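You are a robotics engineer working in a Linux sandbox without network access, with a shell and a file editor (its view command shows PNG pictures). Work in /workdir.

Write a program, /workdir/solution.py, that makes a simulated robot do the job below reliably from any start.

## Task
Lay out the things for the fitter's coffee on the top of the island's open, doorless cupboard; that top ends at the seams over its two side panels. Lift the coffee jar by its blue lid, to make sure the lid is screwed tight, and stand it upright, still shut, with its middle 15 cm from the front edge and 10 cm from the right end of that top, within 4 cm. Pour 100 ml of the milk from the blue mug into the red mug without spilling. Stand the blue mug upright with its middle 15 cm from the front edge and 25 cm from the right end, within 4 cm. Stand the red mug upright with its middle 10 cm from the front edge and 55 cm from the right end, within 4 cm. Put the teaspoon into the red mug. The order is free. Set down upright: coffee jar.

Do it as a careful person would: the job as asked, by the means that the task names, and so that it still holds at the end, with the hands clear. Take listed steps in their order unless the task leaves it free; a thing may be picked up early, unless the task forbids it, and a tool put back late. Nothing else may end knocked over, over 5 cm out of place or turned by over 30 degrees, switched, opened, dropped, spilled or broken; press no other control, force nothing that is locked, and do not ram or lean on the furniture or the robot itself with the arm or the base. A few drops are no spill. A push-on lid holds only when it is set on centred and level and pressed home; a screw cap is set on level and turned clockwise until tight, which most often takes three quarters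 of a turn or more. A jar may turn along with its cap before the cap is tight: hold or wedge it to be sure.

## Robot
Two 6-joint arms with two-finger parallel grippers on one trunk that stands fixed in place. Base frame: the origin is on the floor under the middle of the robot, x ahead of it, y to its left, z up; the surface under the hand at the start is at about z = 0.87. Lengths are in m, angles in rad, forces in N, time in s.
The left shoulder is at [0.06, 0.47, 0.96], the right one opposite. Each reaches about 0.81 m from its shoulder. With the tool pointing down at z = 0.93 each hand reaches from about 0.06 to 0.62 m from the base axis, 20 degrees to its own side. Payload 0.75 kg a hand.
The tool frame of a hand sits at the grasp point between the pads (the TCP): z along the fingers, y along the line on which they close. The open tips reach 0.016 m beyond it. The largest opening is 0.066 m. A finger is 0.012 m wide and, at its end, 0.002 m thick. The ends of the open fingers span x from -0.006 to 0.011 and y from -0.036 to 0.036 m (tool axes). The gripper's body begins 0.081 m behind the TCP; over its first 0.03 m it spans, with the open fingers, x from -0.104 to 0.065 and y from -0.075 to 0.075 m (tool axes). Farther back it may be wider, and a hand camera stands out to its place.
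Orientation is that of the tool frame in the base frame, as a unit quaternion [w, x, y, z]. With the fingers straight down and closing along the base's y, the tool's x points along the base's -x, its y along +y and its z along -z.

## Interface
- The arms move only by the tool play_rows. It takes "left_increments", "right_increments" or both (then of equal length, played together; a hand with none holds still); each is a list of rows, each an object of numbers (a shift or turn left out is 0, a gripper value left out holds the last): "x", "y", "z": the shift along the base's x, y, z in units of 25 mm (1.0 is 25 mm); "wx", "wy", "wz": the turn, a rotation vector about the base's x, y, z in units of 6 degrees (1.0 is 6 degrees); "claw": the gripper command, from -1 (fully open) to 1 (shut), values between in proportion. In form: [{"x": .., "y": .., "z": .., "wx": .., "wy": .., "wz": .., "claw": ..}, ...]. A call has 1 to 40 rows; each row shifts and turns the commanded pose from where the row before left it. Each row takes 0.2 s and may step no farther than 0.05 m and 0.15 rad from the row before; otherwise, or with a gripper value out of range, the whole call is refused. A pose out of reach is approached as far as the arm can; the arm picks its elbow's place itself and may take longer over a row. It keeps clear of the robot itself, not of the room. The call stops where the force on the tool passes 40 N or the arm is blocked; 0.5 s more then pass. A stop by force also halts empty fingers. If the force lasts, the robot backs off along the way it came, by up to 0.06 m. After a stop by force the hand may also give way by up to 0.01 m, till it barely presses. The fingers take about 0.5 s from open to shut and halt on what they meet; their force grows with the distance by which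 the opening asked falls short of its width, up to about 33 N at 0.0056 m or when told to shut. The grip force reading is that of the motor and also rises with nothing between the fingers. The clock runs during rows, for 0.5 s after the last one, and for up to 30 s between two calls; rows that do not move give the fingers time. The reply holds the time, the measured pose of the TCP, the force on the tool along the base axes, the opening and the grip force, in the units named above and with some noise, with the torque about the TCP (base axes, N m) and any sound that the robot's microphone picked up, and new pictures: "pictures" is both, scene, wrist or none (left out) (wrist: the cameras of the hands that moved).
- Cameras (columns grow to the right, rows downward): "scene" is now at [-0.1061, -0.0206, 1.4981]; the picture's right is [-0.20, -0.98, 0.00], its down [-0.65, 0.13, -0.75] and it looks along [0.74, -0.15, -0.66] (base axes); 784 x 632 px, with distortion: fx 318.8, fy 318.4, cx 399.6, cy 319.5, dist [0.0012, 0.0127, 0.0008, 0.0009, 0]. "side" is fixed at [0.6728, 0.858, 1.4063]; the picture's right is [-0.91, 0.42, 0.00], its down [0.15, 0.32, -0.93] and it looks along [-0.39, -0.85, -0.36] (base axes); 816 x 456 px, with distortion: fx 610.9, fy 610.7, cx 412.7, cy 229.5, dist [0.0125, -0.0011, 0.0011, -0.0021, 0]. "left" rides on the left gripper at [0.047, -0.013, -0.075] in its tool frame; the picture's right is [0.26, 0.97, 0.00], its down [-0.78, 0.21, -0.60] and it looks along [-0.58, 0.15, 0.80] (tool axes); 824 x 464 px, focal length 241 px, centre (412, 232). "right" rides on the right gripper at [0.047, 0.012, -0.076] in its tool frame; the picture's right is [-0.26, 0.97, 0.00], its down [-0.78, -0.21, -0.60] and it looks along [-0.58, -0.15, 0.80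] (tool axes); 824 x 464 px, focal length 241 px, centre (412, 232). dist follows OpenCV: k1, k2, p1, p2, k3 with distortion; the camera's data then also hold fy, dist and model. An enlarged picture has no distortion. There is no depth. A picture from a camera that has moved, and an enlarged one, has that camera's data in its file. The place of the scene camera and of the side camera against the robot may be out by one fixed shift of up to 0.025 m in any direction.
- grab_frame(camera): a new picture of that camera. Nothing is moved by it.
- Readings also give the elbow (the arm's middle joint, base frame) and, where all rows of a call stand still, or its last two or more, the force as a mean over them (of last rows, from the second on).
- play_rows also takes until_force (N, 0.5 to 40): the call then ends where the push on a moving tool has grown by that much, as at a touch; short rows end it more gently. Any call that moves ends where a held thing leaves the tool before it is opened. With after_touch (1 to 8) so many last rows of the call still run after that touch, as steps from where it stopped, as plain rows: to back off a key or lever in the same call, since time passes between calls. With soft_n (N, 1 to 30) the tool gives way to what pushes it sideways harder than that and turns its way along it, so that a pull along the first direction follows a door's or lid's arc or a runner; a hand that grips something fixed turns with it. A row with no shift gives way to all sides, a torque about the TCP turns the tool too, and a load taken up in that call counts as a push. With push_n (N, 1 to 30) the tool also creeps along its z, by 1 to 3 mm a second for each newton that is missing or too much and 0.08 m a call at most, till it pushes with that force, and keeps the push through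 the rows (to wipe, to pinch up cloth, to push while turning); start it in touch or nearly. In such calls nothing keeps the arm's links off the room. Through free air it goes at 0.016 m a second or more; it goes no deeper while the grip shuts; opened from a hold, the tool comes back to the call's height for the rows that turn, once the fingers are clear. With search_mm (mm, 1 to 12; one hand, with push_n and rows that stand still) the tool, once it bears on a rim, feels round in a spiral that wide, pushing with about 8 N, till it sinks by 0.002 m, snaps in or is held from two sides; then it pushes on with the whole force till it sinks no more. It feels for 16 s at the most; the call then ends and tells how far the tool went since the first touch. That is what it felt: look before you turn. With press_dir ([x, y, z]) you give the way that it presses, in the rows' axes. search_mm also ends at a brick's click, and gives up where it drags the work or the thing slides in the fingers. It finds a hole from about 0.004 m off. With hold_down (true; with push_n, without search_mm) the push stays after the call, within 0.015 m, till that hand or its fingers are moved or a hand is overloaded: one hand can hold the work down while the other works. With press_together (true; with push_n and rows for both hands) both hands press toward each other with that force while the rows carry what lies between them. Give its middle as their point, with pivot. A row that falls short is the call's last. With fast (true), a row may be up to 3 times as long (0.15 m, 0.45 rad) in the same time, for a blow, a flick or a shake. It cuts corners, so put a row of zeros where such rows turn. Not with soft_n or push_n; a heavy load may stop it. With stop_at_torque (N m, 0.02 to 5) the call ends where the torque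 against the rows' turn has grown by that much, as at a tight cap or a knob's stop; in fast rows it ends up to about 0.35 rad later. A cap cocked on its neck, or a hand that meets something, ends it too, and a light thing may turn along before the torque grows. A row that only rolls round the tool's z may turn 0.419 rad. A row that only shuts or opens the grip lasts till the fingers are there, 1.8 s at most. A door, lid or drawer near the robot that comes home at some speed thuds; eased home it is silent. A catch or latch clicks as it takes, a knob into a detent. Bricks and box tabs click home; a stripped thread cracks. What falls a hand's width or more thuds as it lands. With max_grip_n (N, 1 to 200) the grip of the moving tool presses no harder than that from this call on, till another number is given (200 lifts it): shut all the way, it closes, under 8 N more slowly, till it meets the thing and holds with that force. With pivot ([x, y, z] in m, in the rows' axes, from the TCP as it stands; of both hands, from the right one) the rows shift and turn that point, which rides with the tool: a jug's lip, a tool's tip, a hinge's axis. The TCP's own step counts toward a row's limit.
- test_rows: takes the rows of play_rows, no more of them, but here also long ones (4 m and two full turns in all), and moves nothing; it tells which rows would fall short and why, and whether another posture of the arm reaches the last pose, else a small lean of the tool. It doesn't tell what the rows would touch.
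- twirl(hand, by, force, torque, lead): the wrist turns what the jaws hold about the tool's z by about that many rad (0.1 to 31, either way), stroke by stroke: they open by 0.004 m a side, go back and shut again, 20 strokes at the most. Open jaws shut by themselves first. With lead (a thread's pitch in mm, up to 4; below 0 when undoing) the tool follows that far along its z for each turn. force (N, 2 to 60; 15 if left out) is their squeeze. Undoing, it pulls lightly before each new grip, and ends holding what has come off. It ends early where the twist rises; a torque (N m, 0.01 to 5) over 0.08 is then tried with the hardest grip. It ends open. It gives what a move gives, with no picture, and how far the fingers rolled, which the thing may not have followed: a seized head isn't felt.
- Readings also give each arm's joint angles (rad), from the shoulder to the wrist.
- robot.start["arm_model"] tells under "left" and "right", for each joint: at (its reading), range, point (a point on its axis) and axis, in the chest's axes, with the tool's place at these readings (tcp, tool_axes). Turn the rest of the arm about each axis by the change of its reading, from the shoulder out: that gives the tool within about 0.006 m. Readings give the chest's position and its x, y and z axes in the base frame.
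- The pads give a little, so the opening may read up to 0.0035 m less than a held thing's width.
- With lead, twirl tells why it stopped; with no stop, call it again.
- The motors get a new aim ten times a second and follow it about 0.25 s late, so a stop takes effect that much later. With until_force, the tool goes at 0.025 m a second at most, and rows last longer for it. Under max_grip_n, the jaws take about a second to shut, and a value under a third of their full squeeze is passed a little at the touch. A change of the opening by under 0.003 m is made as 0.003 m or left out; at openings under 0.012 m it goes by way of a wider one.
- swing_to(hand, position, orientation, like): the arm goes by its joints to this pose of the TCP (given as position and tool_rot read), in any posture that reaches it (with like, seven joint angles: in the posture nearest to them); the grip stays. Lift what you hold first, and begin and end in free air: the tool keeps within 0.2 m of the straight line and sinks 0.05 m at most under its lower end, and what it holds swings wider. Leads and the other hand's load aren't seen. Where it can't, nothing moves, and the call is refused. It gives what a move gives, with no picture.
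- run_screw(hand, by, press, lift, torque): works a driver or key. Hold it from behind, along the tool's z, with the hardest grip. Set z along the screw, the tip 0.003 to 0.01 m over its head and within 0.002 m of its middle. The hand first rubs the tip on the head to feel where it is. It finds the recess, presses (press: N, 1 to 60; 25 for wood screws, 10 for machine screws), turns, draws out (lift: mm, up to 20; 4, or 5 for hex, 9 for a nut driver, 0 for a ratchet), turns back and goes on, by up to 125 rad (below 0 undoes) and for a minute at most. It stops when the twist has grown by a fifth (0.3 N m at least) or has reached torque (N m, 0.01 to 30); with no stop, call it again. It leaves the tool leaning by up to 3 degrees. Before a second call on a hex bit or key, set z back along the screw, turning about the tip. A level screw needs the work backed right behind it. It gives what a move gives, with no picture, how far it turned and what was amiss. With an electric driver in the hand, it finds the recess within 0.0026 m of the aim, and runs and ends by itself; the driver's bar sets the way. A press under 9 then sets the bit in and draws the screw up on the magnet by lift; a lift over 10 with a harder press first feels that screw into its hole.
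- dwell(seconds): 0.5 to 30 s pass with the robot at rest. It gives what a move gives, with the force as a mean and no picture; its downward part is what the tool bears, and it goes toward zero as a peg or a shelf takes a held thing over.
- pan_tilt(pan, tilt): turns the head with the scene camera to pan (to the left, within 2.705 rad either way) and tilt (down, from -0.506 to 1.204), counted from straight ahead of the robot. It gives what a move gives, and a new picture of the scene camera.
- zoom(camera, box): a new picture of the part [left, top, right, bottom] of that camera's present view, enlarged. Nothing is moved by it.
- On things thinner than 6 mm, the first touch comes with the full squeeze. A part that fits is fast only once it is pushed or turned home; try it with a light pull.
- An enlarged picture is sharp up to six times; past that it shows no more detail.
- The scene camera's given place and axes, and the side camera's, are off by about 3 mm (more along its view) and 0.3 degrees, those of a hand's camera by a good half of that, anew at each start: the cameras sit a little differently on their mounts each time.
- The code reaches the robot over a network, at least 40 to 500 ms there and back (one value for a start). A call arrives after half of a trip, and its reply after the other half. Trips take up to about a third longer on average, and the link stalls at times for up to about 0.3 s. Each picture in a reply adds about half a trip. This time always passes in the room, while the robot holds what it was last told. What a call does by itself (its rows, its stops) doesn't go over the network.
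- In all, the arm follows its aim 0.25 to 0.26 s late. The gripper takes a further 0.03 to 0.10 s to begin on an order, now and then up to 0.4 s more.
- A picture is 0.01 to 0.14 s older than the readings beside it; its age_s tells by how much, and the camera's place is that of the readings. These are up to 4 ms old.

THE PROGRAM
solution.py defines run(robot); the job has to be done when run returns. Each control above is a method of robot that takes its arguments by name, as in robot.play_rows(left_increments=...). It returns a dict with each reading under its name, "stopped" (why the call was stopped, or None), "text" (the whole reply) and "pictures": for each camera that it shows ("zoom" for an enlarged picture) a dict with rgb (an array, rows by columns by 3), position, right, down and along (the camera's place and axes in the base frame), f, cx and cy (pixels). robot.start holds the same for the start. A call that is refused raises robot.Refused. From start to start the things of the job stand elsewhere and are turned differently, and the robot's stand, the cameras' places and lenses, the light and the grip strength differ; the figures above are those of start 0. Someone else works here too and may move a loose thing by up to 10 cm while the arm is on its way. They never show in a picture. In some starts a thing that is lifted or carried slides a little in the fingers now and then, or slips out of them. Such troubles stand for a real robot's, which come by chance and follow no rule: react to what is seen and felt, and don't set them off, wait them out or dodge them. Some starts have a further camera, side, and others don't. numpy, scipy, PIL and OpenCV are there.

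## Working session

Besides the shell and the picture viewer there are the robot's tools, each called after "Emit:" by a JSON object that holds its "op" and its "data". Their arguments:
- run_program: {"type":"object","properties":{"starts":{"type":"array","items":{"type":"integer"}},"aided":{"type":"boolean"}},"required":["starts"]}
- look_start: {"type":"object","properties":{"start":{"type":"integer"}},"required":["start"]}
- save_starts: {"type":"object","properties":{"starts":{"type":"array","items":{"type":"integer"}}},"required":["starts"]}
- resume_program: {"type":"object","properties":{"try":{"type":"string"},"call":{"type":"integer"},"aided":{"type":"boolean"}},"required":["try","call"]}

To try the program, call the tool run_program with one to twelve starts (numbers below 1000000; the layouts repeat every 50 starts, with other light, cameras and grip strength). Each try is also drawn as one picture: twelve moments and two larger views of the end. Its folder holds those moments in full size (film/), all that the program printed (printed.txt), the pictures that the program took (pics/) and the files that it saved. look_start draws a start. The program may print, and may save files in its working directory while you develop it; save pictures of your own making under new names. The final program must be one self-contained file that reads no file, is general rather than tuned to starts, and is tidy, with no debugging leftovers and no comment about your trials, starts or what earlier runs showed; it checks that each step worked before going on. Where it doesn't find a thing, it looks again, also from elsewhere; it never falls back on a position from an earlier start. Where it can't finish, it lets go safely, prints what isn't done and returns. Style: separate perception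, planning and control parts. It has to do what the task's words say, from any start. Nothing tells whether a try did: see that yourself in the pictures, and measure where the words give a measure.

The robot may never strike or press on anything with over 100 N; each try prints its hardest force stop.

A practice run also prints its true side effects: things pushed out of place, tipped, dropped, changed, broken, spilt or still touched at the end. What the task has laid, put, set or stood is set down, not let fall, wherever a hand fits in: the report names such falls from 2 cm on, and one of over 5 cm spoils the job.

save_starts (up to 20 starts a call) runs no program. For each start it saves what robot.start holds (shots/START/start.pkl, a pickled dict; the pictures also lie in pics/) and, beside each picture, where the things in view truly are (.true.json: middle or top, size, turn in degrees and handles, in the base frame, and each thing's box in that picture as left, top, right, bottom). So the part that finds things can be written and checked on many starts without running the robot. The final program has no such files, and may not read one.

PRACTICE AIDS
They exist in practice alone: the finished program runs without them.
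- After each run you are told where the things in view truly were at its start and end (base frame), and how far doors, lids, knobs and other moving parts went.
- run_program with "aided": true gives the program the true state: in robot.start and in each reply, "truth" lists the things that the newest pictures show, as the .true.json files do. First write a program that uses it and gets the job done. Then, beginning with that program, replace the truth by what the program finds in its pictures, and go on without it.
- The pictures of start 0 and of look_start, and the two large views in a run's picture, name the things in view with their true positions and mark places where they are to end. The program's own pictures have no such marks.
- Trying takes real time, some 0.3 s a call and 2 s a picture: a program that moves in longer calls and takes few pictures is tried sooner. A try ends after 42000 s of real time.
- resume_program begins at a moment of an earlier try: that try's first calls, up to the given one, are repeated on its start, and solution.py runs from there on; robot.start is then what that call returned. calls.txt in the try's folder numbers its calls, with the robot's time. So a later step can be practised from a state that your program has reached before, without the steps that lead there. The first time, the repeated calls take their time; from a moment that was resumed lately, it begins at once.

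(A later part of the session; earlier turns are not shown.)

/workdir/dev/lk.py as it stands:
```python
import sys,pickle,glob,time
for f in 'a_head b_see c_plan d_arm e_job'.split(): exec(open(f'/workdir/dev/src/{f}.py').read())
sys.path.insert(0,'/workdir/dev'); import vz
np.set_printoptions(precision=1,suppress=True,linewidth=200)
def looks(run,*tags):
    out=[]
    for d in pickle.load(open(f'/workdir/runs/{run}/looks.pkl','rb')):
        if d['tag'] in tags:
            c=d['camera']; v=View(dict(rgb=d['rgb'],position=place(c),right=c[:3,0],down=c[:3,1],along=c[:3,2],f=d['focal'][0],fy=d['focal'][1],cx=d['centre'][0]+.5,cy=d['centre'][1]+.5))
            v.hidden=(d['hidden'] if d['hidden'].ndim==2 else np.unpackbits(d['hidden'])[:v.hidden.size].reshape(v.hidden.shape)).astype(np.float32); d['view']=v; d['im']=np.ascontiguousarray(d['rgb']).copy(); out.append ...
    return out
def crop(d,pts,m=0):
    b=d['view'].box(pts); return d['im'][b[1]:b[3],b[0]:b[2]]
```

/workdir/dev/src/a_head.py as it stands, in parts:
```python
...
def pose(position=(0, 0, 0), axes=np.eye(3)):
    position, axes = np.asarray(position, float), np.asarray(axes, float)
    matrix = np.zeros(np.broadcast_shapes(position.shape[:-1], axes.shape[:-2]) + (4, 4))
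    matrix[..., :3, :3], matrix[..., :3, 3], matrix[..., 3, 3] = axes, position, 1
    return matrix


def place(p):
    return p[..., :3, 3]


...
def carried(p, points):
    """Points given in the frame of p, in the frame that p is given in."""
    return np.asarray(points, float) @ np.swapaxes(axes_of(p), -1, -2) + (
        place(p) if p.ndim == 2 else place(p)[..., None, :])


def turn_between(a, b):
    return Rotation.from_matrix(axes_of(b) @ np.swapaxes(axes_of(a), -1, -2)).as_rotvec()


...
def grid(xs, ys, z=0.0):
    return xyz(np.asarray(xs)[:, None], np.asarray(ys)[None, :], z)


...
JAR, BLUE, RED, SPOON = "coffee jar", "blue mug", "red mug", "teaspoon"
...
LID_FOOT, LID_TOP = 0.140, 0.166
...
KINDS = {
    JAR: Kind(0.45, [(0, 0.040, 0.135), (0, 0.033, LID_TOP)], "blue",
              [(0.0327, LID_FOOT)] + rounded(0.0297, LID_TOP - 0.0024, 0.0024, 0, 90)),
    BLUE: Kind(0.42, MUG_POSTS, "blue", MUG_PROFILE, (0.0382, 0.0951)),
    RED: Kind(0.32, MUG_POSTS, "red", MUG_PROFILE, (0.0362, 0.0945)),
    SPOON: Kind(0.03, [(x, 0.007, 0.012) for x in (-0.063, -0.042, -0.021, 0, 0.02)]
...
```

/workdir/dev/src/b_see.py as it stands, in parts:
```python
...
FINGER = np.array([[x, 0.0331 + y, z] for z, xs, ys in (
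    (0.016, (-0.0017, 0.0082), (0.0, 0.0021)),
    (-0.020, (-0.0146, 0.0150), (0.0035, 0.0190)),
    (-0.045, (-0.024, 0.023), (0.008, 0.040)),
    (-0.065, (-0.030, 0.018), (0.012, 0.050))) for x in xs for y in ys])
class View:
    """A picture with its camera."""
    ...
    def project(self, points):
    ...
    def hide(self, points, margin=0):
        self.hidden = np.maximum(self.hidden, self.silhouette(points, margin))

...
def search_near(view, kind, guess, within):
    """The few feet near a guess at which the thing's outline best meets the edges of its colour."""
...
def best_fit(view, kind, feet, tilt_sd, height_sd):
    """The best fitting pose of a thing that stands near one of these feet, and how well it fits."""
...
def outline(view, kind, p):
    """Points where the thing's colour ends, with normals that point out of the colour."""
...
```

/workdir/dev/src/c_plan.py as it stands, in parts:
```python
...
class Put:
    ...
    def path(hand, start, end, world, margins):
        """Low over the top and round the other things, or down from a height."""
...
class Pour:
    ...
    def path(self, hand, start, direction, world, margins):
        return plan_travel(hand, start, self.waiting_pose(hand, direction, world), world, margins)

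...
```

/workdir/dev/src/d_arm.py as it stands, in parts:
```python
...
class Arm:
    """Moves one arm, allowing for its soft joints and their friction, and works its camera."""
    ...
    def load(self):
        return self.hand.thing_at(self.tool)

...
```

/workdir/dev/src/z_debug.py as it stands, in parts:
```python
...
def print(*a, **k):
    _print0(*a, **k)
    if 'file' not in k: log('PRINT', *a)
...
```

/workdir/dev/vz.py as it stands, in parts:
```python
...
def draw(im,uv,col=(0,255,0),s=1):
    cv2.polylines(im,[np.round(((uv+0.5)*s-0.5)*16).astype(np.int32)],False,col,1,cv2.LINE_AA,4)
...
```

```bash
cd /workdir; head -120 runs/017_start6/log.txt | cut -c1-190
```

```text
[4 t7] top [ 196. -454.  870.] 0.0 dz 9.0
[5 t7] survey coffee[184 205]0 blue[129 531]-0 red[158 422]180 teaspoon[ 77 314]151
[5 t7] PLAN right coffee jar Put lean 9 az 135 end [150. 100.]
[8 t15]  sight coffee 0.97 off [10.   6.3  1.1] slant [ 1.  -0.5  0. ] head 0
[10 t19]  sight coffee 1.00 off [10.4  5.4  1.2] slant [ 1.7 -0.6  0. ] head 0
[12 t22]   move right [ 0.8  0.9 16.7] [ 0.8  0.7 16.1]
[12 t22] PRINT While lifting the jar and standing it in its place: the right hand is held up.
[12 t22] RECOVER [(None, False, 0.0659), ('coffee jar', False, 0.0659)] fit 1.00
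[15 t26]   move right [-0.2 -1.1 -6.5]
[17 t31] survey coffee[184 205]0 blue[129 531]-0 red[158 422]180 teaspoon[ 77 314]151
[17 t31] PLAN right coffee jar Put lean 9 az 90 end [150. 100.]
[20 t37]  sight coffee 0.97 off [11.2  6.7  1.7] slant [ 1.9 -0.2  0. ] head 0
[24 t43]  sight coffee 1.00 off [11.9  6.4  1.9] slant [ 2.  -0.5  0. ] head 0
[26 t46]  sight coffee 1.00 off [12.   6.7  1.9] slant [ 1.6 -0.7 -0. ] head 0
[30 t49]  sight coffee 1.00 off [9.5 9.2 2.8] slant [ 1.3 -1.9 -0. ] head 0
[34 t52]  sight coffee 1.00 off [ 5.9 14.7  3.6] slant [-0.1 -3.1 -0.1] head 0
[36 t54]  sight coffee 1.00 off [ 1.9 26.4  4.8] slant [-3.8 -4.3 -0.2] head 0
[38 t56]  sight coffee 0.97 off [-0.1 15.9  2.2] slant [-0.9 -4.6 -0. ] head 0
[41 t60]  shut w 62.4 shift [-0.6 -0.1  0. ]
[43 t62]  hold 0.98 w 62.4 moved [12.4  0.4 -3.2] [ 1.8 -4.1 -0.3]
[45 t65]  hold 0.98 w 62.4 moved [0.1 0.1 0.1] [ 0.4 -0.2 -0. ]
[48 t69]  hold 0.99 w 62.4 moved [ 0.1 -0.  -0. ] [-0.1 -0.3 -0. ]
[50 t72]  locate True 0.71 off [15.   6.  -0.1] slant [ 0.8 -1.3  0. ] tilt 3.4
[52 t75]  touch exp 9.7 went 8.0 calls 1
[57 t83] survey blue[129 531]0 red[158 422]-180 teaspoon[ 77 314]151 coffee[164  98]0
[57 t83] PLAN left blue mug Put lean 0 az 70 end [225. 570.]
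[60 t92]  sight blue 0.95 off [18.9  6.2  1.7] slant [-1.8  3.7 -0. ] head -0
[62 t95]  sight blue 0.97 off [18.9  4.1  2.4] slant [-1.8  3.7  0. ] head 0
[64 t99]  shut w 4.8 shift [-0.4  0.3 -1.5]
[66 t101]  hold 0.86 w 4.8 moved [-1.1  0.3  0.3] [-1.5  0.4 -0. ]
[68 t104]  hold 0.85 w 4.8 moved [-0. -0.  0.] [-0.1  0.   0. ]
[70 t104]  locate True 0.85 off [19.6  5.6  0.1] slant [-2.5  3.5  0. ] tilt 1.0
[72 t109]  touch exp 7.3 went 5.6 calls 1
[77 t119] survey red[158 422]180 teaspoon[ 77 314]151 coffee[164  98]0 blue[224 572]40
[77 t119] PLAN left red mug Put lean 20 az -100 end [109.2 547.5]
[80 t127]  sight red 0.78 off [19.2  9.  -2.8] slant [-3.2  3.8  0. ] head -175
[83 t132]  sight red 0.95 off [19.8  7.8 -0.8] slant [-2.   3.7  0. ] head 180
[85 t136]  shut w 5.1 shift [ 0.6  0.7 -0.8]
[87 t137]  hold 0.80 w 5.1 moved [ 1.6 -1.3 -2.6] [-0.8  0.6 -0.3]
[89 t141]  hold 0.81 w 5.1 moved [ 0.  -0.1 -0.1] [-0.1  0.  -0. ]
[91 t141]  locate True 0.64 off [22.1  4.5 -2.2] slant [-2.4  3.9  0. ] tilt 0.2
[93 t146]  touch exp 9.4 went 6.9 calls 1
[98 t157] survey teaspoon[ 77 314]151 coffee[164  98]0 blue[224 572]40 red[111 546]165
[101 t164]  sight blue 0.96 off [19.3  7.5  3.6] slant [-1.9  3.4  0. ] head 40
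[102 t170]  level 44.0 plain 0.77 ml 142
[102 t170]  level 43.5 plain 0.76 ml 140
[102 t170] GAUGE all 140.57944235724122 blue 140.57944235724122 red 0.0
[103 t170] survey teaspoon[ 77 314]151 coffee[164  98]0 blue[225 572]40 red[111 546]165
[103 t170] PLAN left blue mug Pour lean 0 az 95 end 70.0
[106 t177]  sight blue 0.92 off [18.2  5.4  3.2] slant [-1.7  3.   0. ] head 40
[108 t180]  sight blue 0.93 off [18.4  6.   3.4] slant [-1.9  3.1  0. ] head 45
[110 t184]  shut w 3.8 shift [-0.3 -0.4 -2.3]
[112 t186]  hold 0.85 w 3.8 moved [ 0.7 -1.1 -1.7] [ 0.1 -0.1  0. ]
[114 t193]  hold 0.80 w 3.8 moved [-0.1 -0.  -0. ] [-0.  0.  0.]
[116 t193]  locate True 0.63 off [19.9  6.4  7.4] slant [-2.   3.2 -0.1] tilt 40.5
[119 t197]  locate True 0.63 off [19.9  6.8  7.9] slant [-2.1  3.1  0.1] tilt 41.7
[121 t203]  FULL want 77.5 read 78.2 seen 76.9 q 0.66 d [-13.6  -1.1  -4.7] [77, 0]
[124 t212]  hold 0.82 w 3.8 moved [ 0.1 -0.   0. ] [-0.1  0.  -0. ]
[126 t212]  locate True 0.50 off [18.3  8.7  2.9] slant [-0.7  3.6  0. ] tilt 1.3
[128 t217]  touch exp 5.6 went 5.5 calls 1
[133 t228] survey teaspoon[ 77 314]151 coffee[164  98]0 red[110 546]165 blue[138 451]55
[136 t235]  sight blue 0.94 off [20.2  8.1  3.5] slant [-0.8  3.8  0. ] head 55
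[137 t241]  level 18.2 plain 0.71 ml 45
[137 t241]  level 17.7 plain 0.97 ml 43
[140 t246]  sight red 0.85 off [19.1  7.3  3.2] slant [-1.3  3.7  0.1] head 165
[141 t252]  level 33.7 plain 0.76 ml 103
[141 t252]  level 33.2 plain 0.83 ml 101
[141 t252] GAUGE all 140.57944235724122 blue 40.57944235724122 red 100.0
[142 t252] survey teaspoon[ 77 314]151 coffee[164  98]0 red[110 546]165 blue[138 451]55
[142 t252] PLAN right teaspoon Dip lean 0 az 180 end [30. 74.]
[145 t259]  sight teaspoon 0.68 off [ 8.9  5.9 -0.6] slant [ 0.8 -1.3  0. ] head 149
[147 t262]  sight teaspoon 0.58 off [10.6  5.3 -4.7] slant [ 0.8 -1.3  0. ] head 149
[150 t268]  touch exp 9.3 went 6.4 calls 1
[151 t269] STOPPED stopped in row 1 (right hand): the force on the tool passed its limit at 47 N (t [[0.268, 0.506, 1.159], [0.324, -0.16, 0.885]]
[151 t269] PRINT While putting the spoon into the red mug: the right arm stopped: stopped in row 1 (right hand): the force on the tool passed its limit at 47 N (the readings are from after t
[151 t269] RECOVER [(None, False, 0.0656), ('teaspoon', False, 0.0202)] fit 0.58
[156 t279] survey teaspoon[ 75 309]150 coffee[164  98]0 red[110 546]165 blue[138 451]55
[156 t279] PLAN right teaspoon Dip lean 15 az 180 end [30. 74.]
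[159 t286]  sight teaspoon 0.58 off [10.7  7.8 -7.8] slant [ 0.8 -1.3  0. ] head 148
[161 t290]  sight teaspoon 0.49 off [ 11.7   8.7 -12.7] slant [ 0.8 -1.3  0. ] head 147
[166 t298] STOPPED stopped in row 7 (right hand): the force on the tool passed its limit at 46 N (t [[0.268, 0.507, 1.16], [0.326, -0.164, 0.888]]
[166 t298] PRINT While putting the spoon into the red mug: the right arm stopped: stopped in row 7 (right hand): the force on the tool passed its limit at 46 N (the readings are from after t
[166 t298] RECOVER [(None, False, 0.0656), ('teaspoon', False, 0.0336)] fit 0.49
[171 t308] survey teaspoon[ 75 309]150 coffee[164  98]0 red[110 546]165 blue[138 451]55
[171 t308] PLAN right teaspoon Dip lean 0 az 180 end [30. 74.]
[174 t315]  sight teaspoon 0.62 off [  8.3   8.  -13.3] slant [ 0.8 -1.3  0. ] head 148
[176 t319]  sight teaspoon 0.60 off [  9.9   8.  -15.1] slant [ 0.8 -1.3  0. ] head 147
[180 t325] STOPPED stopped in row 7 (right hand): the force on the tool passed its limit at 46 N (t [[0.268, 0.507, 1.159], [0.32, -0.161, 0.885]]
[180 t325] PRINT While putting the spoon into the red mug: the right arm stopped: stopped in row 7 (right hand): the force on the tool passed its limit at 46 N (the readings are from after t
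[180 t325] RECOVER [(None, False, 0.0656), ('teaspoon', False, 0.0336)] fit 0.60
[185 t336] survey teaspoon[ 75 309]150 coffee[164  98]0 red[110 546]165 blue[138 451]55
[185 t336] PLAN right teaspoon Dip lean 30 az 180 end [45. 81.]
[188 t343]  sight teaspoon 0.38 off [  4.7  15.4 -17.9] slant [ 0.8 -1.3  0. ] head 146
[192 t349]  sight teaspoon 0.36 off [  5.9  17.1 -20.6] slant [ 0.8 -1.3  0. ] head 146
[194 t352]   move right [-0.6 -0.5 10.6]
[195 t354] STOPPED stopped in row 5 (right hand): the force on the tool passed its limit at 44 N (t [[0.268, 0.507, 1.159], [0.322, -0.159, 0.889]]
[195 t354] PRINT While putting the spoon into the red mug: the right arm stopped: stopped in row 5 (right hand): the force on the tool passed its limit at 44 N (the readings are from after t
[195 t354] RECOVER [(None, False, 0.0656), ('teaspoon', False, 0.033)] fit 0.36
[200 t364] survey teaspoon[ 75 309]150 coffee[164  98]0 red[110 546]165 blue[138 451]55
[200 t364] PLAN right teaspoon Put lean 15 az 180 end [ 55. 290.]
[203 t372]  sight teaspoon 0.70 off [  8.6   3.9 -20.2] slant [ 0.8 -1.3  0. ] head 148
[205 t377]  sight teaspoon 0.61 off [ 11.   6. -20.] slant [ 0.8 -1.3  0. ] head 147
[207 t380]   move right [1.3 0.9 6.5]
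[208 t382] STOPPED stopped in row 6 (right hand): the force on the tool passed its limit at 49 N (t [[0.268, 0.507, 1.159], [0.319, -0.161, 0.884]]
[208 t382] PRINT While standing the blue mug in its place: the right arm stopped: stopped in row 6 (right hand): the force on the tool passed its limit at 49 N (the readings are from after t
[208 t382] RECOVER [(None, False, 0.0656), ('teaspoon', False, 0.0336)] fit 0.61
[213 t393] survey teaspoon[ 75 309]150 coffee[164  98]0 red[110 546]165 blue[138 451]55
[213 t393] PLAN right teaspoon Put lean 30 az 180 end [ 55. 210.]
[214 t401] SOUND ['heard: thud']
[215 t401] MOVED teaspoon[29 90]99 coffee[164  98]0 red[110 546]165 blue[138 451]55
[215 t401] PRINT While standing the blue mug in its place: something was moved.
[215 t401] RECOVER [(None, False, 0.0656), (None, False, 0.0659)] fit 0.52
[226 t430] survey teaspoon[ 75 309]150 coffee[127 471]-0 red[110 546]165 blue[138 451]55
[226 t430] PLAN left coffee jar Put lean 20 az 135 end [208. 590.]
[229 t441] PRINT While standing the blue mug in its place: the coffee jar may have been moved.
[229 t441] RECOVER [(None, False, 0.0656), (None, False, 0.0659)] fit 0.77
[240 t468] survey teaspoon[ 75 309]150 coffee[125 471]-0 red[110 546]165 blue[138 451]55
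[240 t468] PLAN left coffee jar Put lean 20 az 90 end [208. 590.]
[243 t478]  sight coffee 0.76 off [ 24.7   4.2 -29.4] slant [-0.6  4.5  0. ] head -0
[246 t483]  sight coffee 0.59 off [ 29.4   6.6 -39.6] slant [ 0.1  4.5 -0. ] head -0
```

View /workdir/runs/017_start6/film.png

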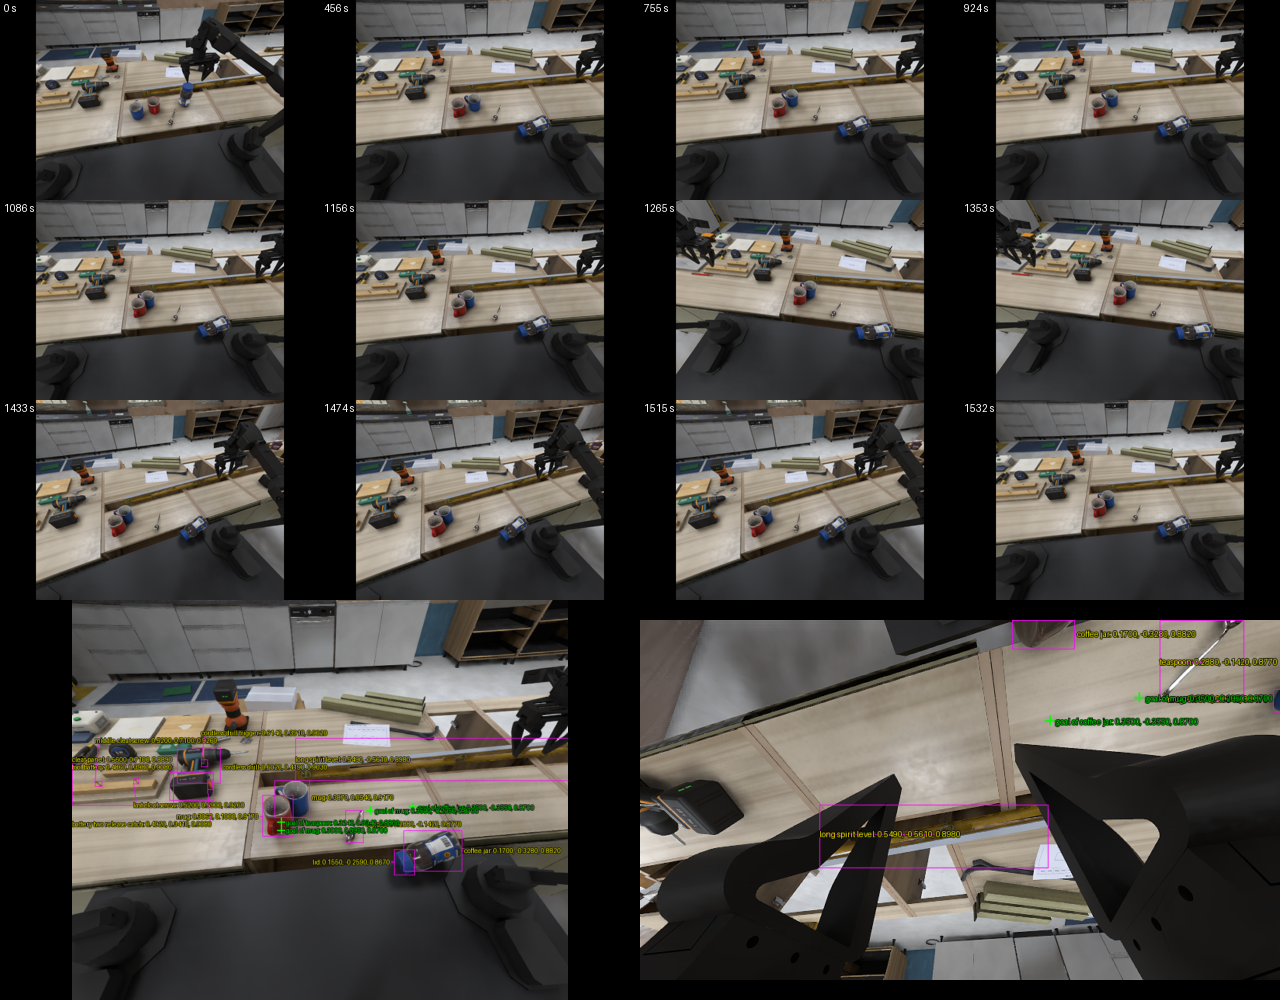

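```bash
cd /workdir; for s in 0 3 4; do echo == $s; grep -E "coffee [01]|teaspoon [01]|move |STOP|PRINT|GAUGE|FULL|level|standing|MOVED|PLAN|spoon bel" runs/017_start$s/log.txt | cut -c1-150 | head -52; done
```

```text
== 0
[5 t7] PLAN right coffee jar Put lean 9 az 105 end [150. 100.]
[8 t15]  sight coffee 0.98 off [-7.1  7.6  0.1] slant [ 0.2 -0.5 -0. ] head 0
[12 t20]  sight coffee 0.99 off [-7.6  6.4 -0.1] slant [ 1.1 -0.6  0. ] head 0
[17 t26]   move right [-1.1 -0.9 -0.8] [-0.4 -1.6 -0.3] [1.6 0.7 2.2] [-0.8  1.2 -1.3] [-0.8  1.4  0.1]
[18 t26]  sight coffee 0.98 off [-7.5  7.   0.5] slant [ 0.5 -0.7 -0. ] head 0
[22 t31]   move right [ 2.5 -3.4  1.6] [-0.9  2.1 -0.2] [-1.2  2.4 -0.2] [-0.5  0.4 -0. ]
[23 t31]  sight coffee 1.00 off [-7.4  8.   0.7] slant [ 0.7 -0.1  0. ] head 0
[28 t36]   move right [ 0.6 -1.7  1.7] [-0.2 -1.  -1.4] [0.9 1.2 0.7] [0.7 1.7 0.9] [-1.6 -0.2 -0.7]
[29 t36]  sight coffee 1.00 off [-7.9  8.6  0.7] slant [ 0.7 -0.3  0. ] head 0
[32 t38]  sight coffee 1.00 off [-7.6 11.5  1. ] slant [0.2 0.  0. ] head 0
[36 t41]  sight coffee 1.00 off [-6.2 11.4  1.2] slant [0.2 0.8 0. ] head 0
[53 t66] PLAN right red mug Put lean 28 az 111 end [ 97.5 540.8]
[79 t119]  level 47.2 plain 0.79 ml 154
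[79 t119]  level 47.2 plain 0.83 ml 154
[79 t119] GAUGE all 153.94024439896222 blue 153.94024439896222 red 0.0
[80 t119] PLAN left blue mug Pour lean 0 az 95 end 70.0
[99 t154]  FULL want 74.4 read 74.6 seen 73.9 q 0.72 d [ 25.7   1.1 -10.6] [76, 0]
[105 t165]   move left [-1.8  1.  -7.1]
[115 t192]  level 18.7 plain 0.57 ml 47
[115 t192]  level 17.5 plain 1.18 ml 42
[119 t202]  level 36.5 plain 0.80 ml 113
[119 t202]  level 36.2 plain 1.04 ml 112
[119 t202] GAUGE all 153.94024439896222 blue 44.45351939405806 red 109.48672500490416
[120 t202] PLAN right blue mug Put lean 0 az 175 end [208. 290.]
[128 t219]   move right [-0.8 -0.4 -2.1] [-0.1  0.4 -2.8] [-0.1  0.1 -2.6] [ 0.5 -0.3 -2.5] [0.7 0.1 1.7]
[146 t246] PLAN right teaspoon Put lean 15 az 180 end [ 72. 370.]
[149 t254]  sight teaspoon 0.75 off [-4.4 12.5  2.7] slant [ 0.5 -0.4  0. ] head -87
[154 t262]   move right [-2.7  0.1  0.4] [-2.2  0.4 -2. ] [-0.7 -1.  -3.1] [-0.2 -0.4 -2.4] [ 1.1  0.  -0.7]
[155 t262]  sight teaspoon 0.76 off [-4.2 11.9  2.5] slant [ 0.5 -0.4  0. ] head -87
[161 t271]   move right [ 2.7 -1.2 -6. ]
[175 t305]  standing 170 0.36
[175 t305]  standing 240 0.33
[175 t305] PLAN right teaspoon Dip lean 0 az 180 end [30. 74.]
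[178 t311]  sight teaspoon 0.80 off [-11.7   6.8   1.2] slant [ 0.5 -0.4  0. ] head 61
[181 t317]   move right [-2.2 -1.  -4. ] [-2.  -2.4 -5.4] [ 0.4  0.3 -0.5]
[182 t317]  sight teaspoon 0.73 off [-10.2   6.4   1.1] slant [ 0.5 -0.4  0. ] head 61
[187 t325]   move right [ 5.5 -2.1 -6.5]
[190 t334]   spoon believed [ 389.2   95.  1077.2] 73 red [370.9  83.9 870. ] ([0.376, 0.099, 1.075], -156.0, 75) [([0.487, -0.152, 0.917], 36.0, 0), 
[193 t337]   spoon believed [ 386.4   94.9 1077.6] 74 red [370.9  83.9 870. ] ([0.373, 0.098, 1.072], -158.0, 76) [([0.487, -0.152, 0.917], 36.0, 0), 
[203 t366]  standing 10 1.00
[203 t366]  standing 5 1.00
[204 t366] PLAN right blue mug Put lean 0 az 115 end [141.8 245.2]
[224 t398] PRINT The coffee things are laid out.
== 3
[5 t12] PLAN right coffee jar Put lean 20 az -150 end [150. 100.]
[8 t20]  sight coffee 0.89 off [-18.5  -6.9  -1.6] slant [-0.5  0.1  0. ] head 0
[11 t24]  sight coffee 0.99 off [-17.3  -5.2  -1.3] slant [-0.7  1.  -0. ] head 0
[16 t30]   move right [-0.3 -0.5  1. ] [-0.1 -0.1 -1.8] [-0.7 -0.3 -4. ] [-0.8 -0.  -2. ] [-0.1 -0.6  0.7]
[17 t30]  sight coffee 1.00 off [-17.5  -5.   -1.3] slant [-0.9  1.  -0. ] head 0
[20 t33]  sight coffee 0.99 off [-17.2  -5.3  -1.2] slant [-0.9  0.9 -0. ] head 0
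[23 t35]  sight coffee 1.00 off [-16.9  -4.4  -1.2] slant [-0.9  1.1 -0. ] head 0
[25 t37]  sight coffee 1.00 off [-14.3  -3.6  -0.8] slant [-0.5  1.7 -0. ] head 0
[42 t61] PLAN left red mug Put lean 10 az -145 end [ 99.9 540.5]
[69 t114]  level 45.7 plain 0.68 ml 148
[69 t114]  level 45.7 plain 0.78 ml 148
[69 t114] GAUGE all 148.20733830479466 blue 148.20733830479466 red 0.0
[70 t114] PLAN left blue mug Pour lean 0 az -70 end 70.0
[80 t131]   move left [-0.2  0.3  3.9] [-0.9 -0.3 -1.9] [-0.5  0.4 -2.8] [-0.  -0.3 -0.7]
[91 t152]  FULL want 75.7 read 75.9 seen 75.8 q 0.73 d [10.1  3.   2.1] [74, 0]
[107 t186]  level 26.0 plain 0.04 ml 74
[107 t186]  level 20.0 plain 1.02 ml 51
[111 t195]  level 33.0 plain 0.56 ml 100
[111 t195]  level 32.5 plain 0.80 ml 98
[111 t195] GAUGE all 148.20733830479466 blue 49.255844303375724 red 98.95149400141894
[112 t195] PLAN left teaspoon Dip lean 30 az 180 end [285.  74.]
[115 t204]  sight teaspoon 0.69 off [-11.1  -9.7  -3.1] slant [ 3.6 -1.8 -0.4] head -22
[120 t212]   move left [-1.6  1.2 -5.3] [ 1.6 -1.6  0.6] [-0.  -0.9  1.8] [ 0.9 -0.2  2.1] [ 0.5 -0.9  0.4]
[121 t212]  sight teaspoon 0.64 off [-11.9  -8.3  -4.4] slant [ 3.6 -1.8 -0.4] head -22
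[126 t220]   move left [  2.5   4.7 -12.5]
[129 t228]   spoon believed [ 446.1  176.5 1080.6] 73 red [429.7 189.7 870. ] ([0.427, 0.17, 1.08], 107.0, 73) [([0.376, 0.082, 0.917], -69.0, 0), ([0
[132 t231]   spoon believed [ 434.5  175.  1072.2] 74 red [429.7 189.7 870. ] ([0.415, 0.168, 1.073], 105.0, 74) [([0.376, 0.082, 0.917], -69.0, 0), (
[142 t256]  standing 290 0.44
[142 t256]  standing 280 1.00
[143 t256] PLAN right blue mug Put lean 35 az -121 end [152.5 259.2]
[163 t291] PRINT The coffee things are laid out.
== 4
[5 t10] PLAN right coffee jar Put lean 9 az 30 end [150. 100.]
[8 t18]  sight coffee 0.98 off [-17.   13.1  -0.2] slant [ 0.5  0.3 -0. ] head 0
[11 t24]  sight coffee 1.00 off [-17.3  13.5   0.2] slant [ 0.3  0.1 -0. ] head 0
[16 t32]   move right [-0.5  1.9  2.1] [-1.   0.1 -1.4] [-0.6 -0.  -1.2] [ 1.3 -1.8  1.5] [ 0.9 -0.6  0.6]
[17 t32]  sight coffee 0.99 off [-17.5  13.6   0.1] slant [ 0.6  0.3 -0. ] head 0
[22 t39]   move right [-0.2 -0.   1.1] [0.  1.2 0.4] [ 0.3 -1.3 -1. ] [-0.2 -0.7 -2.8] [-0.3 -0.8 -1.7]
[23 t39]  sight coffee 1.00 off [-17.2  13.4   0.5] slant [0.6 0.4 0. ] head 0
[28 t45]   move right [-0.9  1.5  2.2] [0.3 1.7 1.2] [-1.3  0.  -3. ] [-1.2  0.1 -2.4] [-0.  -1.2 -0.4]
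[29 t45]  sight coffee 1.00 off [-16.2  11.8   0.8] slant [1.2 1.  0. ] head 0
[34 t52]   move right [ 1.2 -0.4  4.6] [ 1.8 -0.1  2.4] [ 0.9  1.  -0.6] [-0.2  0.8 -1.2] [-0.3 -0.3 -0.7]
[35 t52]  sight coffee 1.00 off [-16.5  10.1   1. ] slant [ 1.9  0.6 -0. ] head 0
[52 t81] PLAN left blue mug Put lean 0 az 70 end [208. 570.]
[59 t102]   move left [-0.8 -0.5 -2.7] [ 2.  -0.7  1.7] [ 1.  -0.4  2.8] [-1.5  0.3 -1.2]
[76 t131] PLAN left red mug Put lean 0 az -80 end [109.2 547.5]
[103 t186]  level 49.7 plain 0.79 ml 164
[103 t186]  level 49.2 plain 0.75 ml 162
[103 t186] GAUGE all 162.55888588018814 blue 162.55888588018814 red 0.0
[104 t186] PLAN left blue mug Pour lean 0 az -115 end 70.0
[123 t223]  FULL want 72.6 read 72.8 seen 71.9 q 0.74 d [-2.6 -0.5  0.9] [72, 0]
[139 t264]  level 24.0 plain 0.72 ml 66
[139 t264]  level 23.5 plain 0.92 ml 64
[143 t274]  level 33.2 plain 0.64 ml 101
[143 t274]  level 33.2 plain 0.52 ml 101
[143 t274] GAUGE all 162.55888588018814 blue 62.55888588018814 red 100.0
[144 t274] PLAN left blue mug Put lean 0 az 115 end [208. 510.]
[151 t292]   move left [-2.2  1.  -4.1] [ 0.7  0.5 -2.7] [ 0.4  0.9 -3.2] [-0.4  1.4  0.9]
[167 t322] PLAN right teaspoon Put lean 15 az 180 end [ 55. 370.]
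[170 t330]  sight teaspoon 0.85 off [-10.8   8.8   1.7] slant [0.9 0.3 0. ] head 125
[173 t337]   move right [-0.5 -2.7 -5.6] [-1.2 -0.4 -6.2] [-0.1  0.9 -0.5]
[174 t337]  sight teaspoon 0.78 off [-10.2   9.7   2.1] slant [0.9 0.3 0. ] head 124
[192 t384]  standing 170 0.40
[192 t384]  standing 50 0.40
[192 t384] PLAN left teaspoon Dip lean 0 az 180 end [15. 74.]
[195 t390]  sight teaspoon 0.55 off [-13.9  14.2   0.7] slant [ 0.2  0.1 -0. ] head -81
[197 t394] PRINT While putting the spoon into the red mug: the teaspoon is not where it was seen.
[206 t418]  standing 170 0.40
[206 t418]  standing 50 0.40
[206 t418] PLAN left teaspoon Dip lean 0 az 180 end [15. 74.]
[209 t425]  sight teaspoon 0.48 off [-12.7  12.5  -0.2] slant [ 0.4  0.4 -0. ] head -81
[213 t432] PRINT While putting the spoon into the red mug: the teaspoon is not where it was seen.
[222 t455]  standing 170 0.40
[222 t455]  standing 45 0.45
[222 t455] PLAN left teaspoon Dip lean 0 az 180 end [15. 74.]
[225 t462]  sight teaspoon 0.50 off [-13.4  13.3   0.3] slant [ 0.3  0.3 -0. ] head -81
[228 t467] PRINT While putting the spoon into the red mug: the teaspoon is not where it was seen.
[237 t491]  standing 170 0.40
[237 t491]  standing 45 0.40
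[237 t491] PLAN left teaspoon Dip lean 0 az 180 end [15. 74.]
[240 t498]  sight teaspoon 0.48 off [-13.2  13.    0.2] slant [ 0.3  0.3 -0. ] head -81
[242 t502] PRINT While putting the spoon into the red mug: the teaspoon is not where it was seen.
[247 t514] PLAN left blue mug Put lean 0 az 125 end [123. 390.]
[255 t532]   move left [ 0.1 -1.9 -4.6] [-0.1 -2.7 -0.2] [-0.8 -0.9  3.6] [-0.3 -0.5 -2.5] [ 0.8  1.2 -3.2]
```

```bash
cd /workdir; ls runs/017_start6/pics | grep png | head -24 | tr '\n' ' '; sed -n 8,42p runs/017_start6/calls.txt | tr '\n' ';'
```

```text
000_left.png 000_right.png 000_scene.png 000_side.png 004_scene.png 005_zoom.png 006_zoom.png 009_zoom.png 010_zoom.png 012_zoom.png 021_zoom.png 025_zoom.png 026_zoom.png 031_zoom.png 033_zoom.png 038_zoom.png 042_zoom.png 045_zoom.png 047_zoom.png 053_zoom.png 055_zoom.png 057_zoom.png 059_zoom.png 062_zoom.png 8 16.7 s zoom;9 18.7 s play_rows;10 18.8 s zoom;11 21.2 s play_rows;12 22.1 s play_rows;13 22.9 s play_rows;14 24.2 s play_rows;15 26.3 s play_rows;16 31.1 s play_rows;17 31.3 s zoom;18 37.2 s play_rows;19 37.4 s zoom;20 39.1 s zoom;21 41.0 s play_rows;22 41.9 s play_rows;23 42.8 s play_rows;24 43.0 s zoom;25 45.5 s play_rows;26 45.7 s zoom;27 47.2 s play_rows;28 48.0 s play_rows;29 49.1 s play_rows;30 49.3 s zoom;31 50.7 s play_rows;32 51.6 s play_rows;33 52.5 s play_rows;34 52.7 s zoom;35 54.3 s play_rows;36 54.5 s zoom;37 56.0 s play_rows;38 56.2 s zoom;39 57.7 s play_rows;40 58.6 s play_rows;41 60.1 s play_rows;42 61.8 s play_rows;
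```

```bash
cd /workdir; python3 - <<'E'
import sys; sys.path.insert(0,'dev'); import vz,cv2
ims=[cv2.imread(f'runs/017_start6/pics/{n:03d}_zoom.png')[:,:,::-1] for n in (12,31,33,38,42,45,47,53)]
vz.grid(ims,3,'v.png',h=330)
E
```

```text
(no output)
```

View /workdir/v.png

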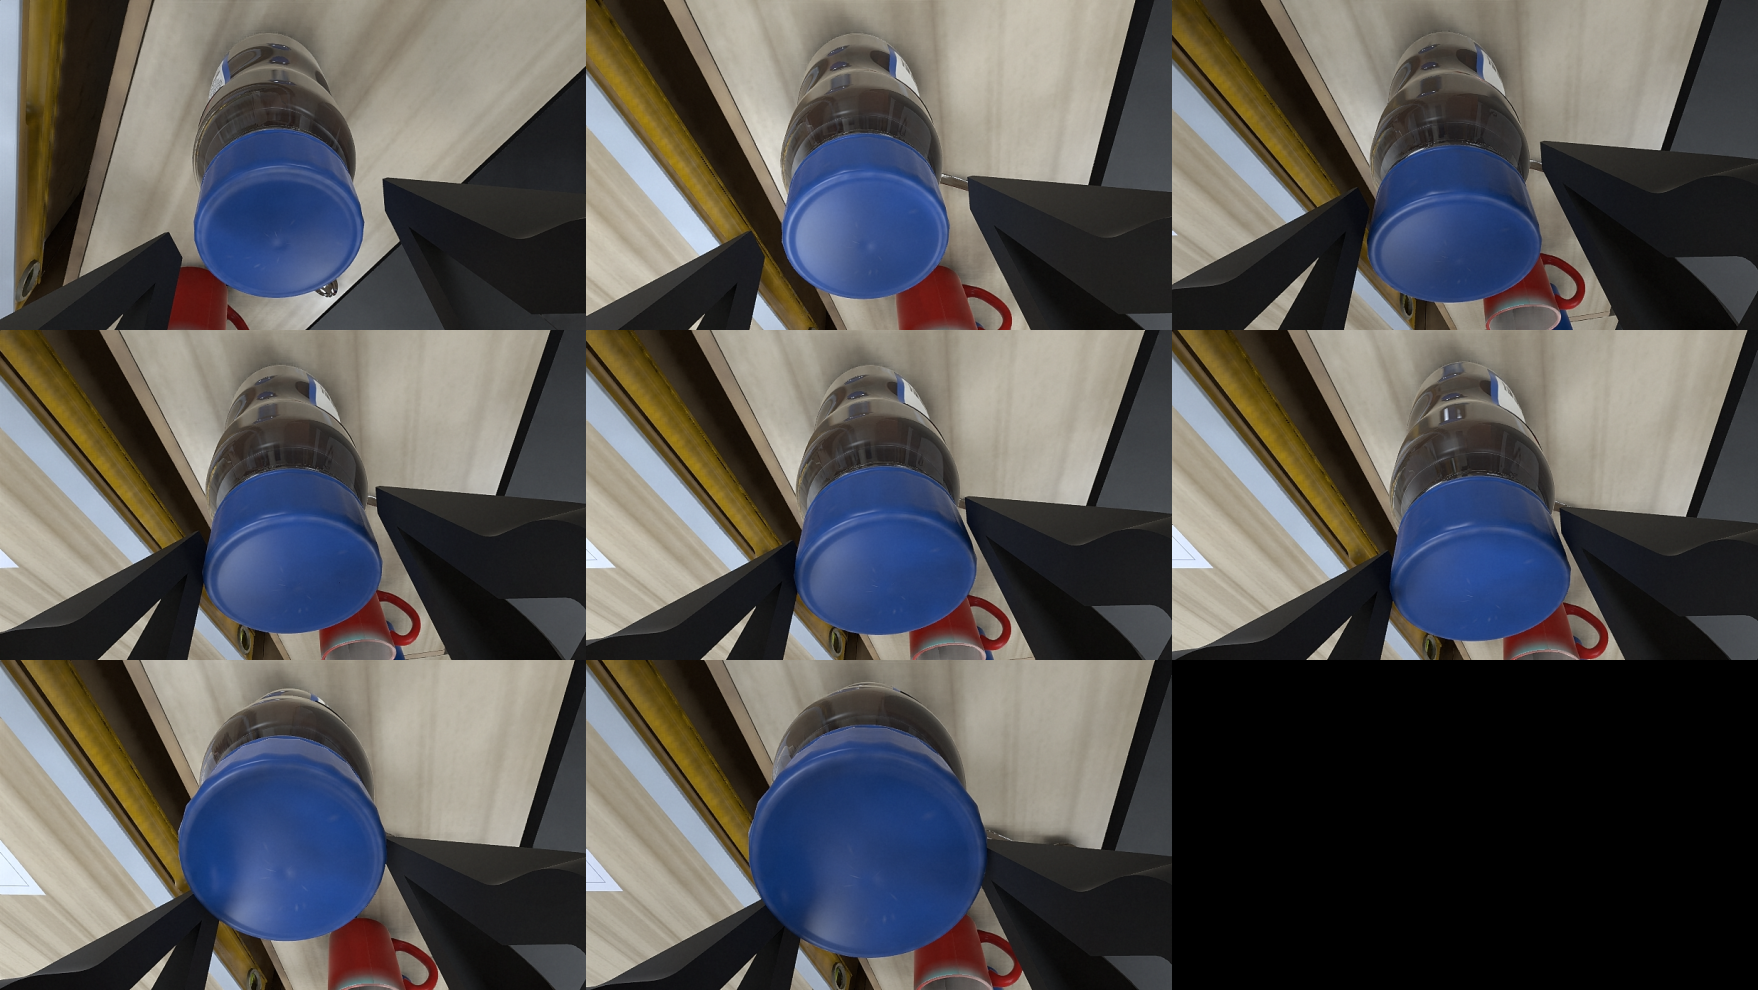

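```bash
cd /workdir; cat > /tmp/v.py <<'E'
exec(open('/workdir/dev/lk.py').read())
class R: pass
def arm_of(s,side='right'):
    r=R(); r.start=pickle.load(open(f'/workdir/shots/{s}/start.pkl','rb')); return Arm(r,side)
a=arm_of(6); print('given',place(a.given_mount)*1e3,'found',place(a.mount)*1e3)
ims=[]
for n in (12,31,33,38,42,45):
    c=vz.load(f'/workdir/runs/017_start6/pics/{n:03d}_zoom'); v=View(c); read=v.camera@np.linalg.inv(a.given_mount); v.camera=read@a.mount
    for s in (1,-1): v.hide(carried(read,FINGER*(1,s,1)),2)
    g=pose((0.196+.184+.011,-.454+.205+.006,0.872))
    p,f=best_fit(v,KINDS[JAR],search_near(v,KINDS[JAR],g,0.025),0.06,0.02)
    rel=np.linalg.inv(read)@p
    print(n,f,'lid foot/top in tool',carried(rel,LID_FOOT*Z)*1e3,carried(rel,LID_TOP*Z)*1e3,'foot',place(p)*1e3,'lidtop',carried(p,LID_TOP*Z)*1e3)
    im=c['rgb'].copy()
    for s in (1,-1):
        F=carried(read,FINGER*(1,s,1)); uv=v.project(F)
        for i in range(4): vz.draw(im,uv[[i,i+4]],(255,255,0))
        vz.draw(im,uv[[0,1,3,2,0]],(255,255,0))
    vz.draw(im,v.project(outline(v,KINDS[JAR],p)[0]))
    ims.append(im[150:,150:700])
vz.grid(ims,3,'/workdir/v.png')
for s in range(20):
    print(s,[ (place(b.mount)-place(b.given_mount))*1e3 for b in (arm_of(s,'left'),arm_of(s))])
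E
python3 /tmp/v.py
```

```text
given [ 49.4  11.3 -75.7] found [ 47.9  15.7 -76.5]
12 1.0 lid foot/top in tool [-10.   -3.7  58. ] [-14.2  -3.3  32.3] foot [ 392.3 -238.4  871.6] lidtop [ 390.8 -242.6 1037.5]
31 1.0 lid foot/top in tool [-13.1  -3.2  60.2] [-17.3  -3.1  34.5] foot [ 393.6 -236.7  872.9] lidtop [ 392.4 -241.4 1038.8]
33 1.0 lid foot/top in tool [-18.2  -4.2  26.1] [-22.4  -3.9   0.5] foot [ 393.9 -238.2  872.7] lidtop [ 392.2 -242.3 1038.7]
38 1.0 lid foot/top in tool [-10.4  -2.1  24.7] [-14.7  -1.7  -1. ] foot [ 394.8 -236.6  873.3] lidtop [ 389.7 -239.8 1039.2]
42 1.0 lid foot/top in tool [-5.6 -0.5 22.9] [-10.3   0.1  -2.7] foot [ 394.3 -235.2  873.8] lidtop [ 386.  -234.2 1039.6]
45 1.0 lid foot/top in tool [-4.8 -0.4 23.7] [-10.6  -0.1  -1.7] foot [ 393.3 -233.4  874.9] lidtop [ 382.  -222.2 1040.1]
0 [array([ 1.7,  0.7, -0.6]), array([1.3, 0.2, 1.5])]
1 [array([-2.8, -0.7,  0.4]), array([3.2, 0.2, 0.2])]
2 [array([ 1.3, -1.8,  1.5]), array([ 4.5, -2. , -4.1])]
3 [array([ 1.7, -1.1, -0.3]), array([ 1.7, -3. , -1.7])]
4 [array([-1.6,  0.5,  0.9]), array([ 3.3,  0.4, -1.5])]
5 [array([-1.3,  0.4, -1.7]), array([-2.3, -2.7,  2.1])]
6 [array([0.1, 0.4, 0.2]), array([-1.5,  4.4, -0.8])]
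7 [array([-1. , -0.1,  1.6]), array([-1.6,  2.8,  2.6])]
8 [array([ 1.5, -0.6, -2.2]), array([0.1, 0.2, 0.6])]
9 [array([-0. ,  0.1, -0.3]), array([ 3.3, -0.7,  0.1])]
10 [array([ 0.6, -0.5, -1.5]), array([ 0.5, -0.9,  0.1])]
11 [array([-2.5,  0.6,  2.6]), array([-0. , -0.9, -2.1])]
12 [array([-1.2, -0.9,  1. ]), array([-3. , -3. ,  0.9])]
13 [array([-1. ,  0.4,  0.6]), array([-2.8, -0.2,  1.9])]
14 [array([-0.7,  0.1,  1.5]), array([-4.3,  1.5,  2.9])]
15 [array([ 0.5,  2.3, -1.4]), array([0.7, 3.5, 1.2])]
16 [array([ 2.8,  1.5, -0.8]), array([ 0.1,  2.6, -0.6])]
17 [array([-0.1, -0.2, -0.5]), array([-3. , -3.6, -1.9])]
18 [array([ 3.3,  0. , -1.1]), array([-0.6, -2.5, -0.4])]
19 [array([-0.9,  0.4,  1.6]), array([ 3.4,  0.2, -0.7])]
```

View /workdir/v.png

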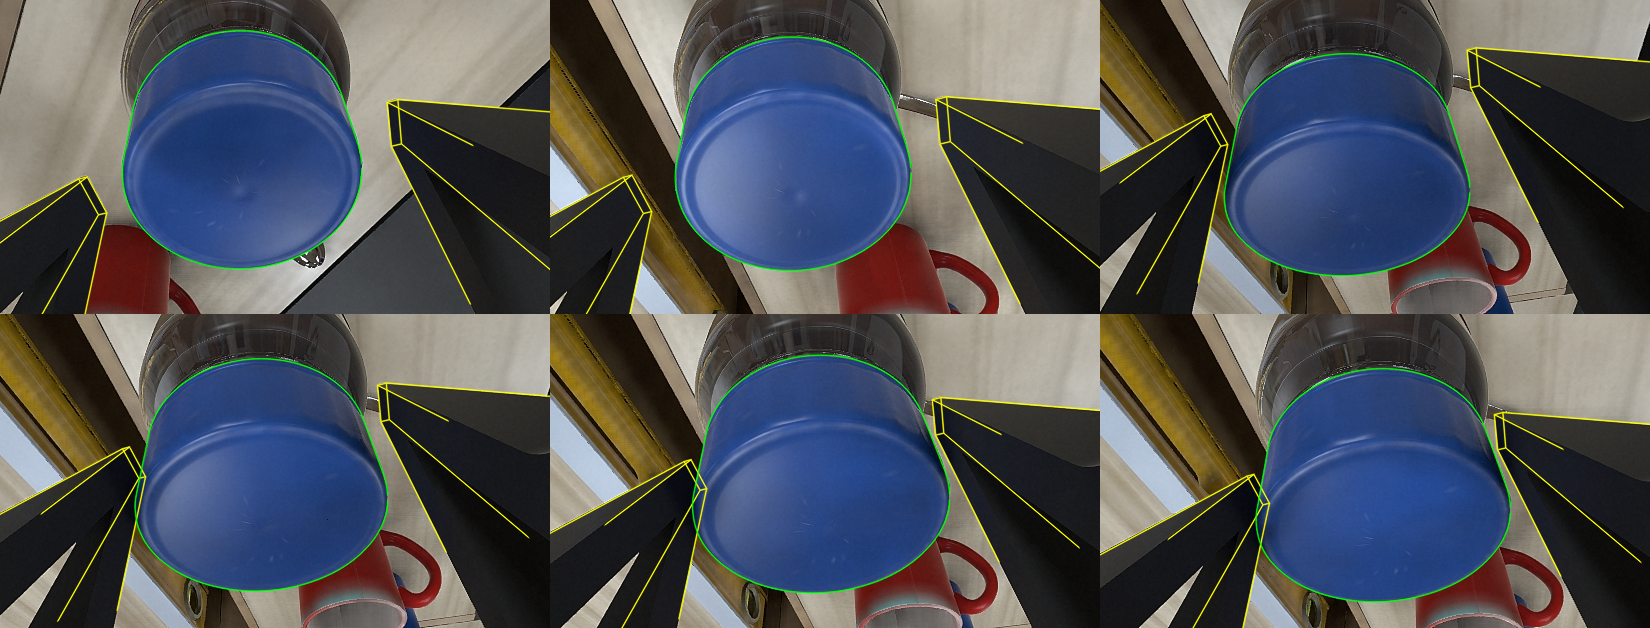

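```bash
cd /workdir; cat dev/src/a_head.py dev/src/b_see.py > solution.py; cat >> solution.py <<'E'
np.set_printoptions(precision=2,suppress=True,linewidth=200)
def rd(r,s):
    w,x,y,z=r[s+"_tool_rot"]; return pose(r[s+"_position"],Rotation.from_quat([x,y,z,w]).as_matrix())
def run(robot):
    r=robot.start; M={}
    for s in ('left','right'):
        M[s]=np.linalg.inv(rd(r,s))@View(r['pictures'][s]).camera; print(s,'start',place(M[s])*1e3, r[s+'_position'], r[s+'_tool_rot'])
    for rows in ([{}],[{'z':0.5}]*2,[{'x':0.5,'wz':1}]*3):
        r=robot.play_rows(left_increments=rows,right_increments=rows,pictures='wrist')
        for s in ('left','right'):
            m=np.linalg.inv(rd(r,s))@View(r['pictures'][s]).camera
            zr=robot.zoom(camera=s,box=[100,100,600,400]); mz=np.linalg.inv(rd(r,s))@View(zr['pictures']['zoom']).camera
            print(s,place(m)*1e3,np.degrees(turn_between(M[s],m)),'zoom',place(mz)*1e3,np.degrees(turn_between(M[s],mz)))
    print([k for k in zr])
E
```

```text
(no output)
```

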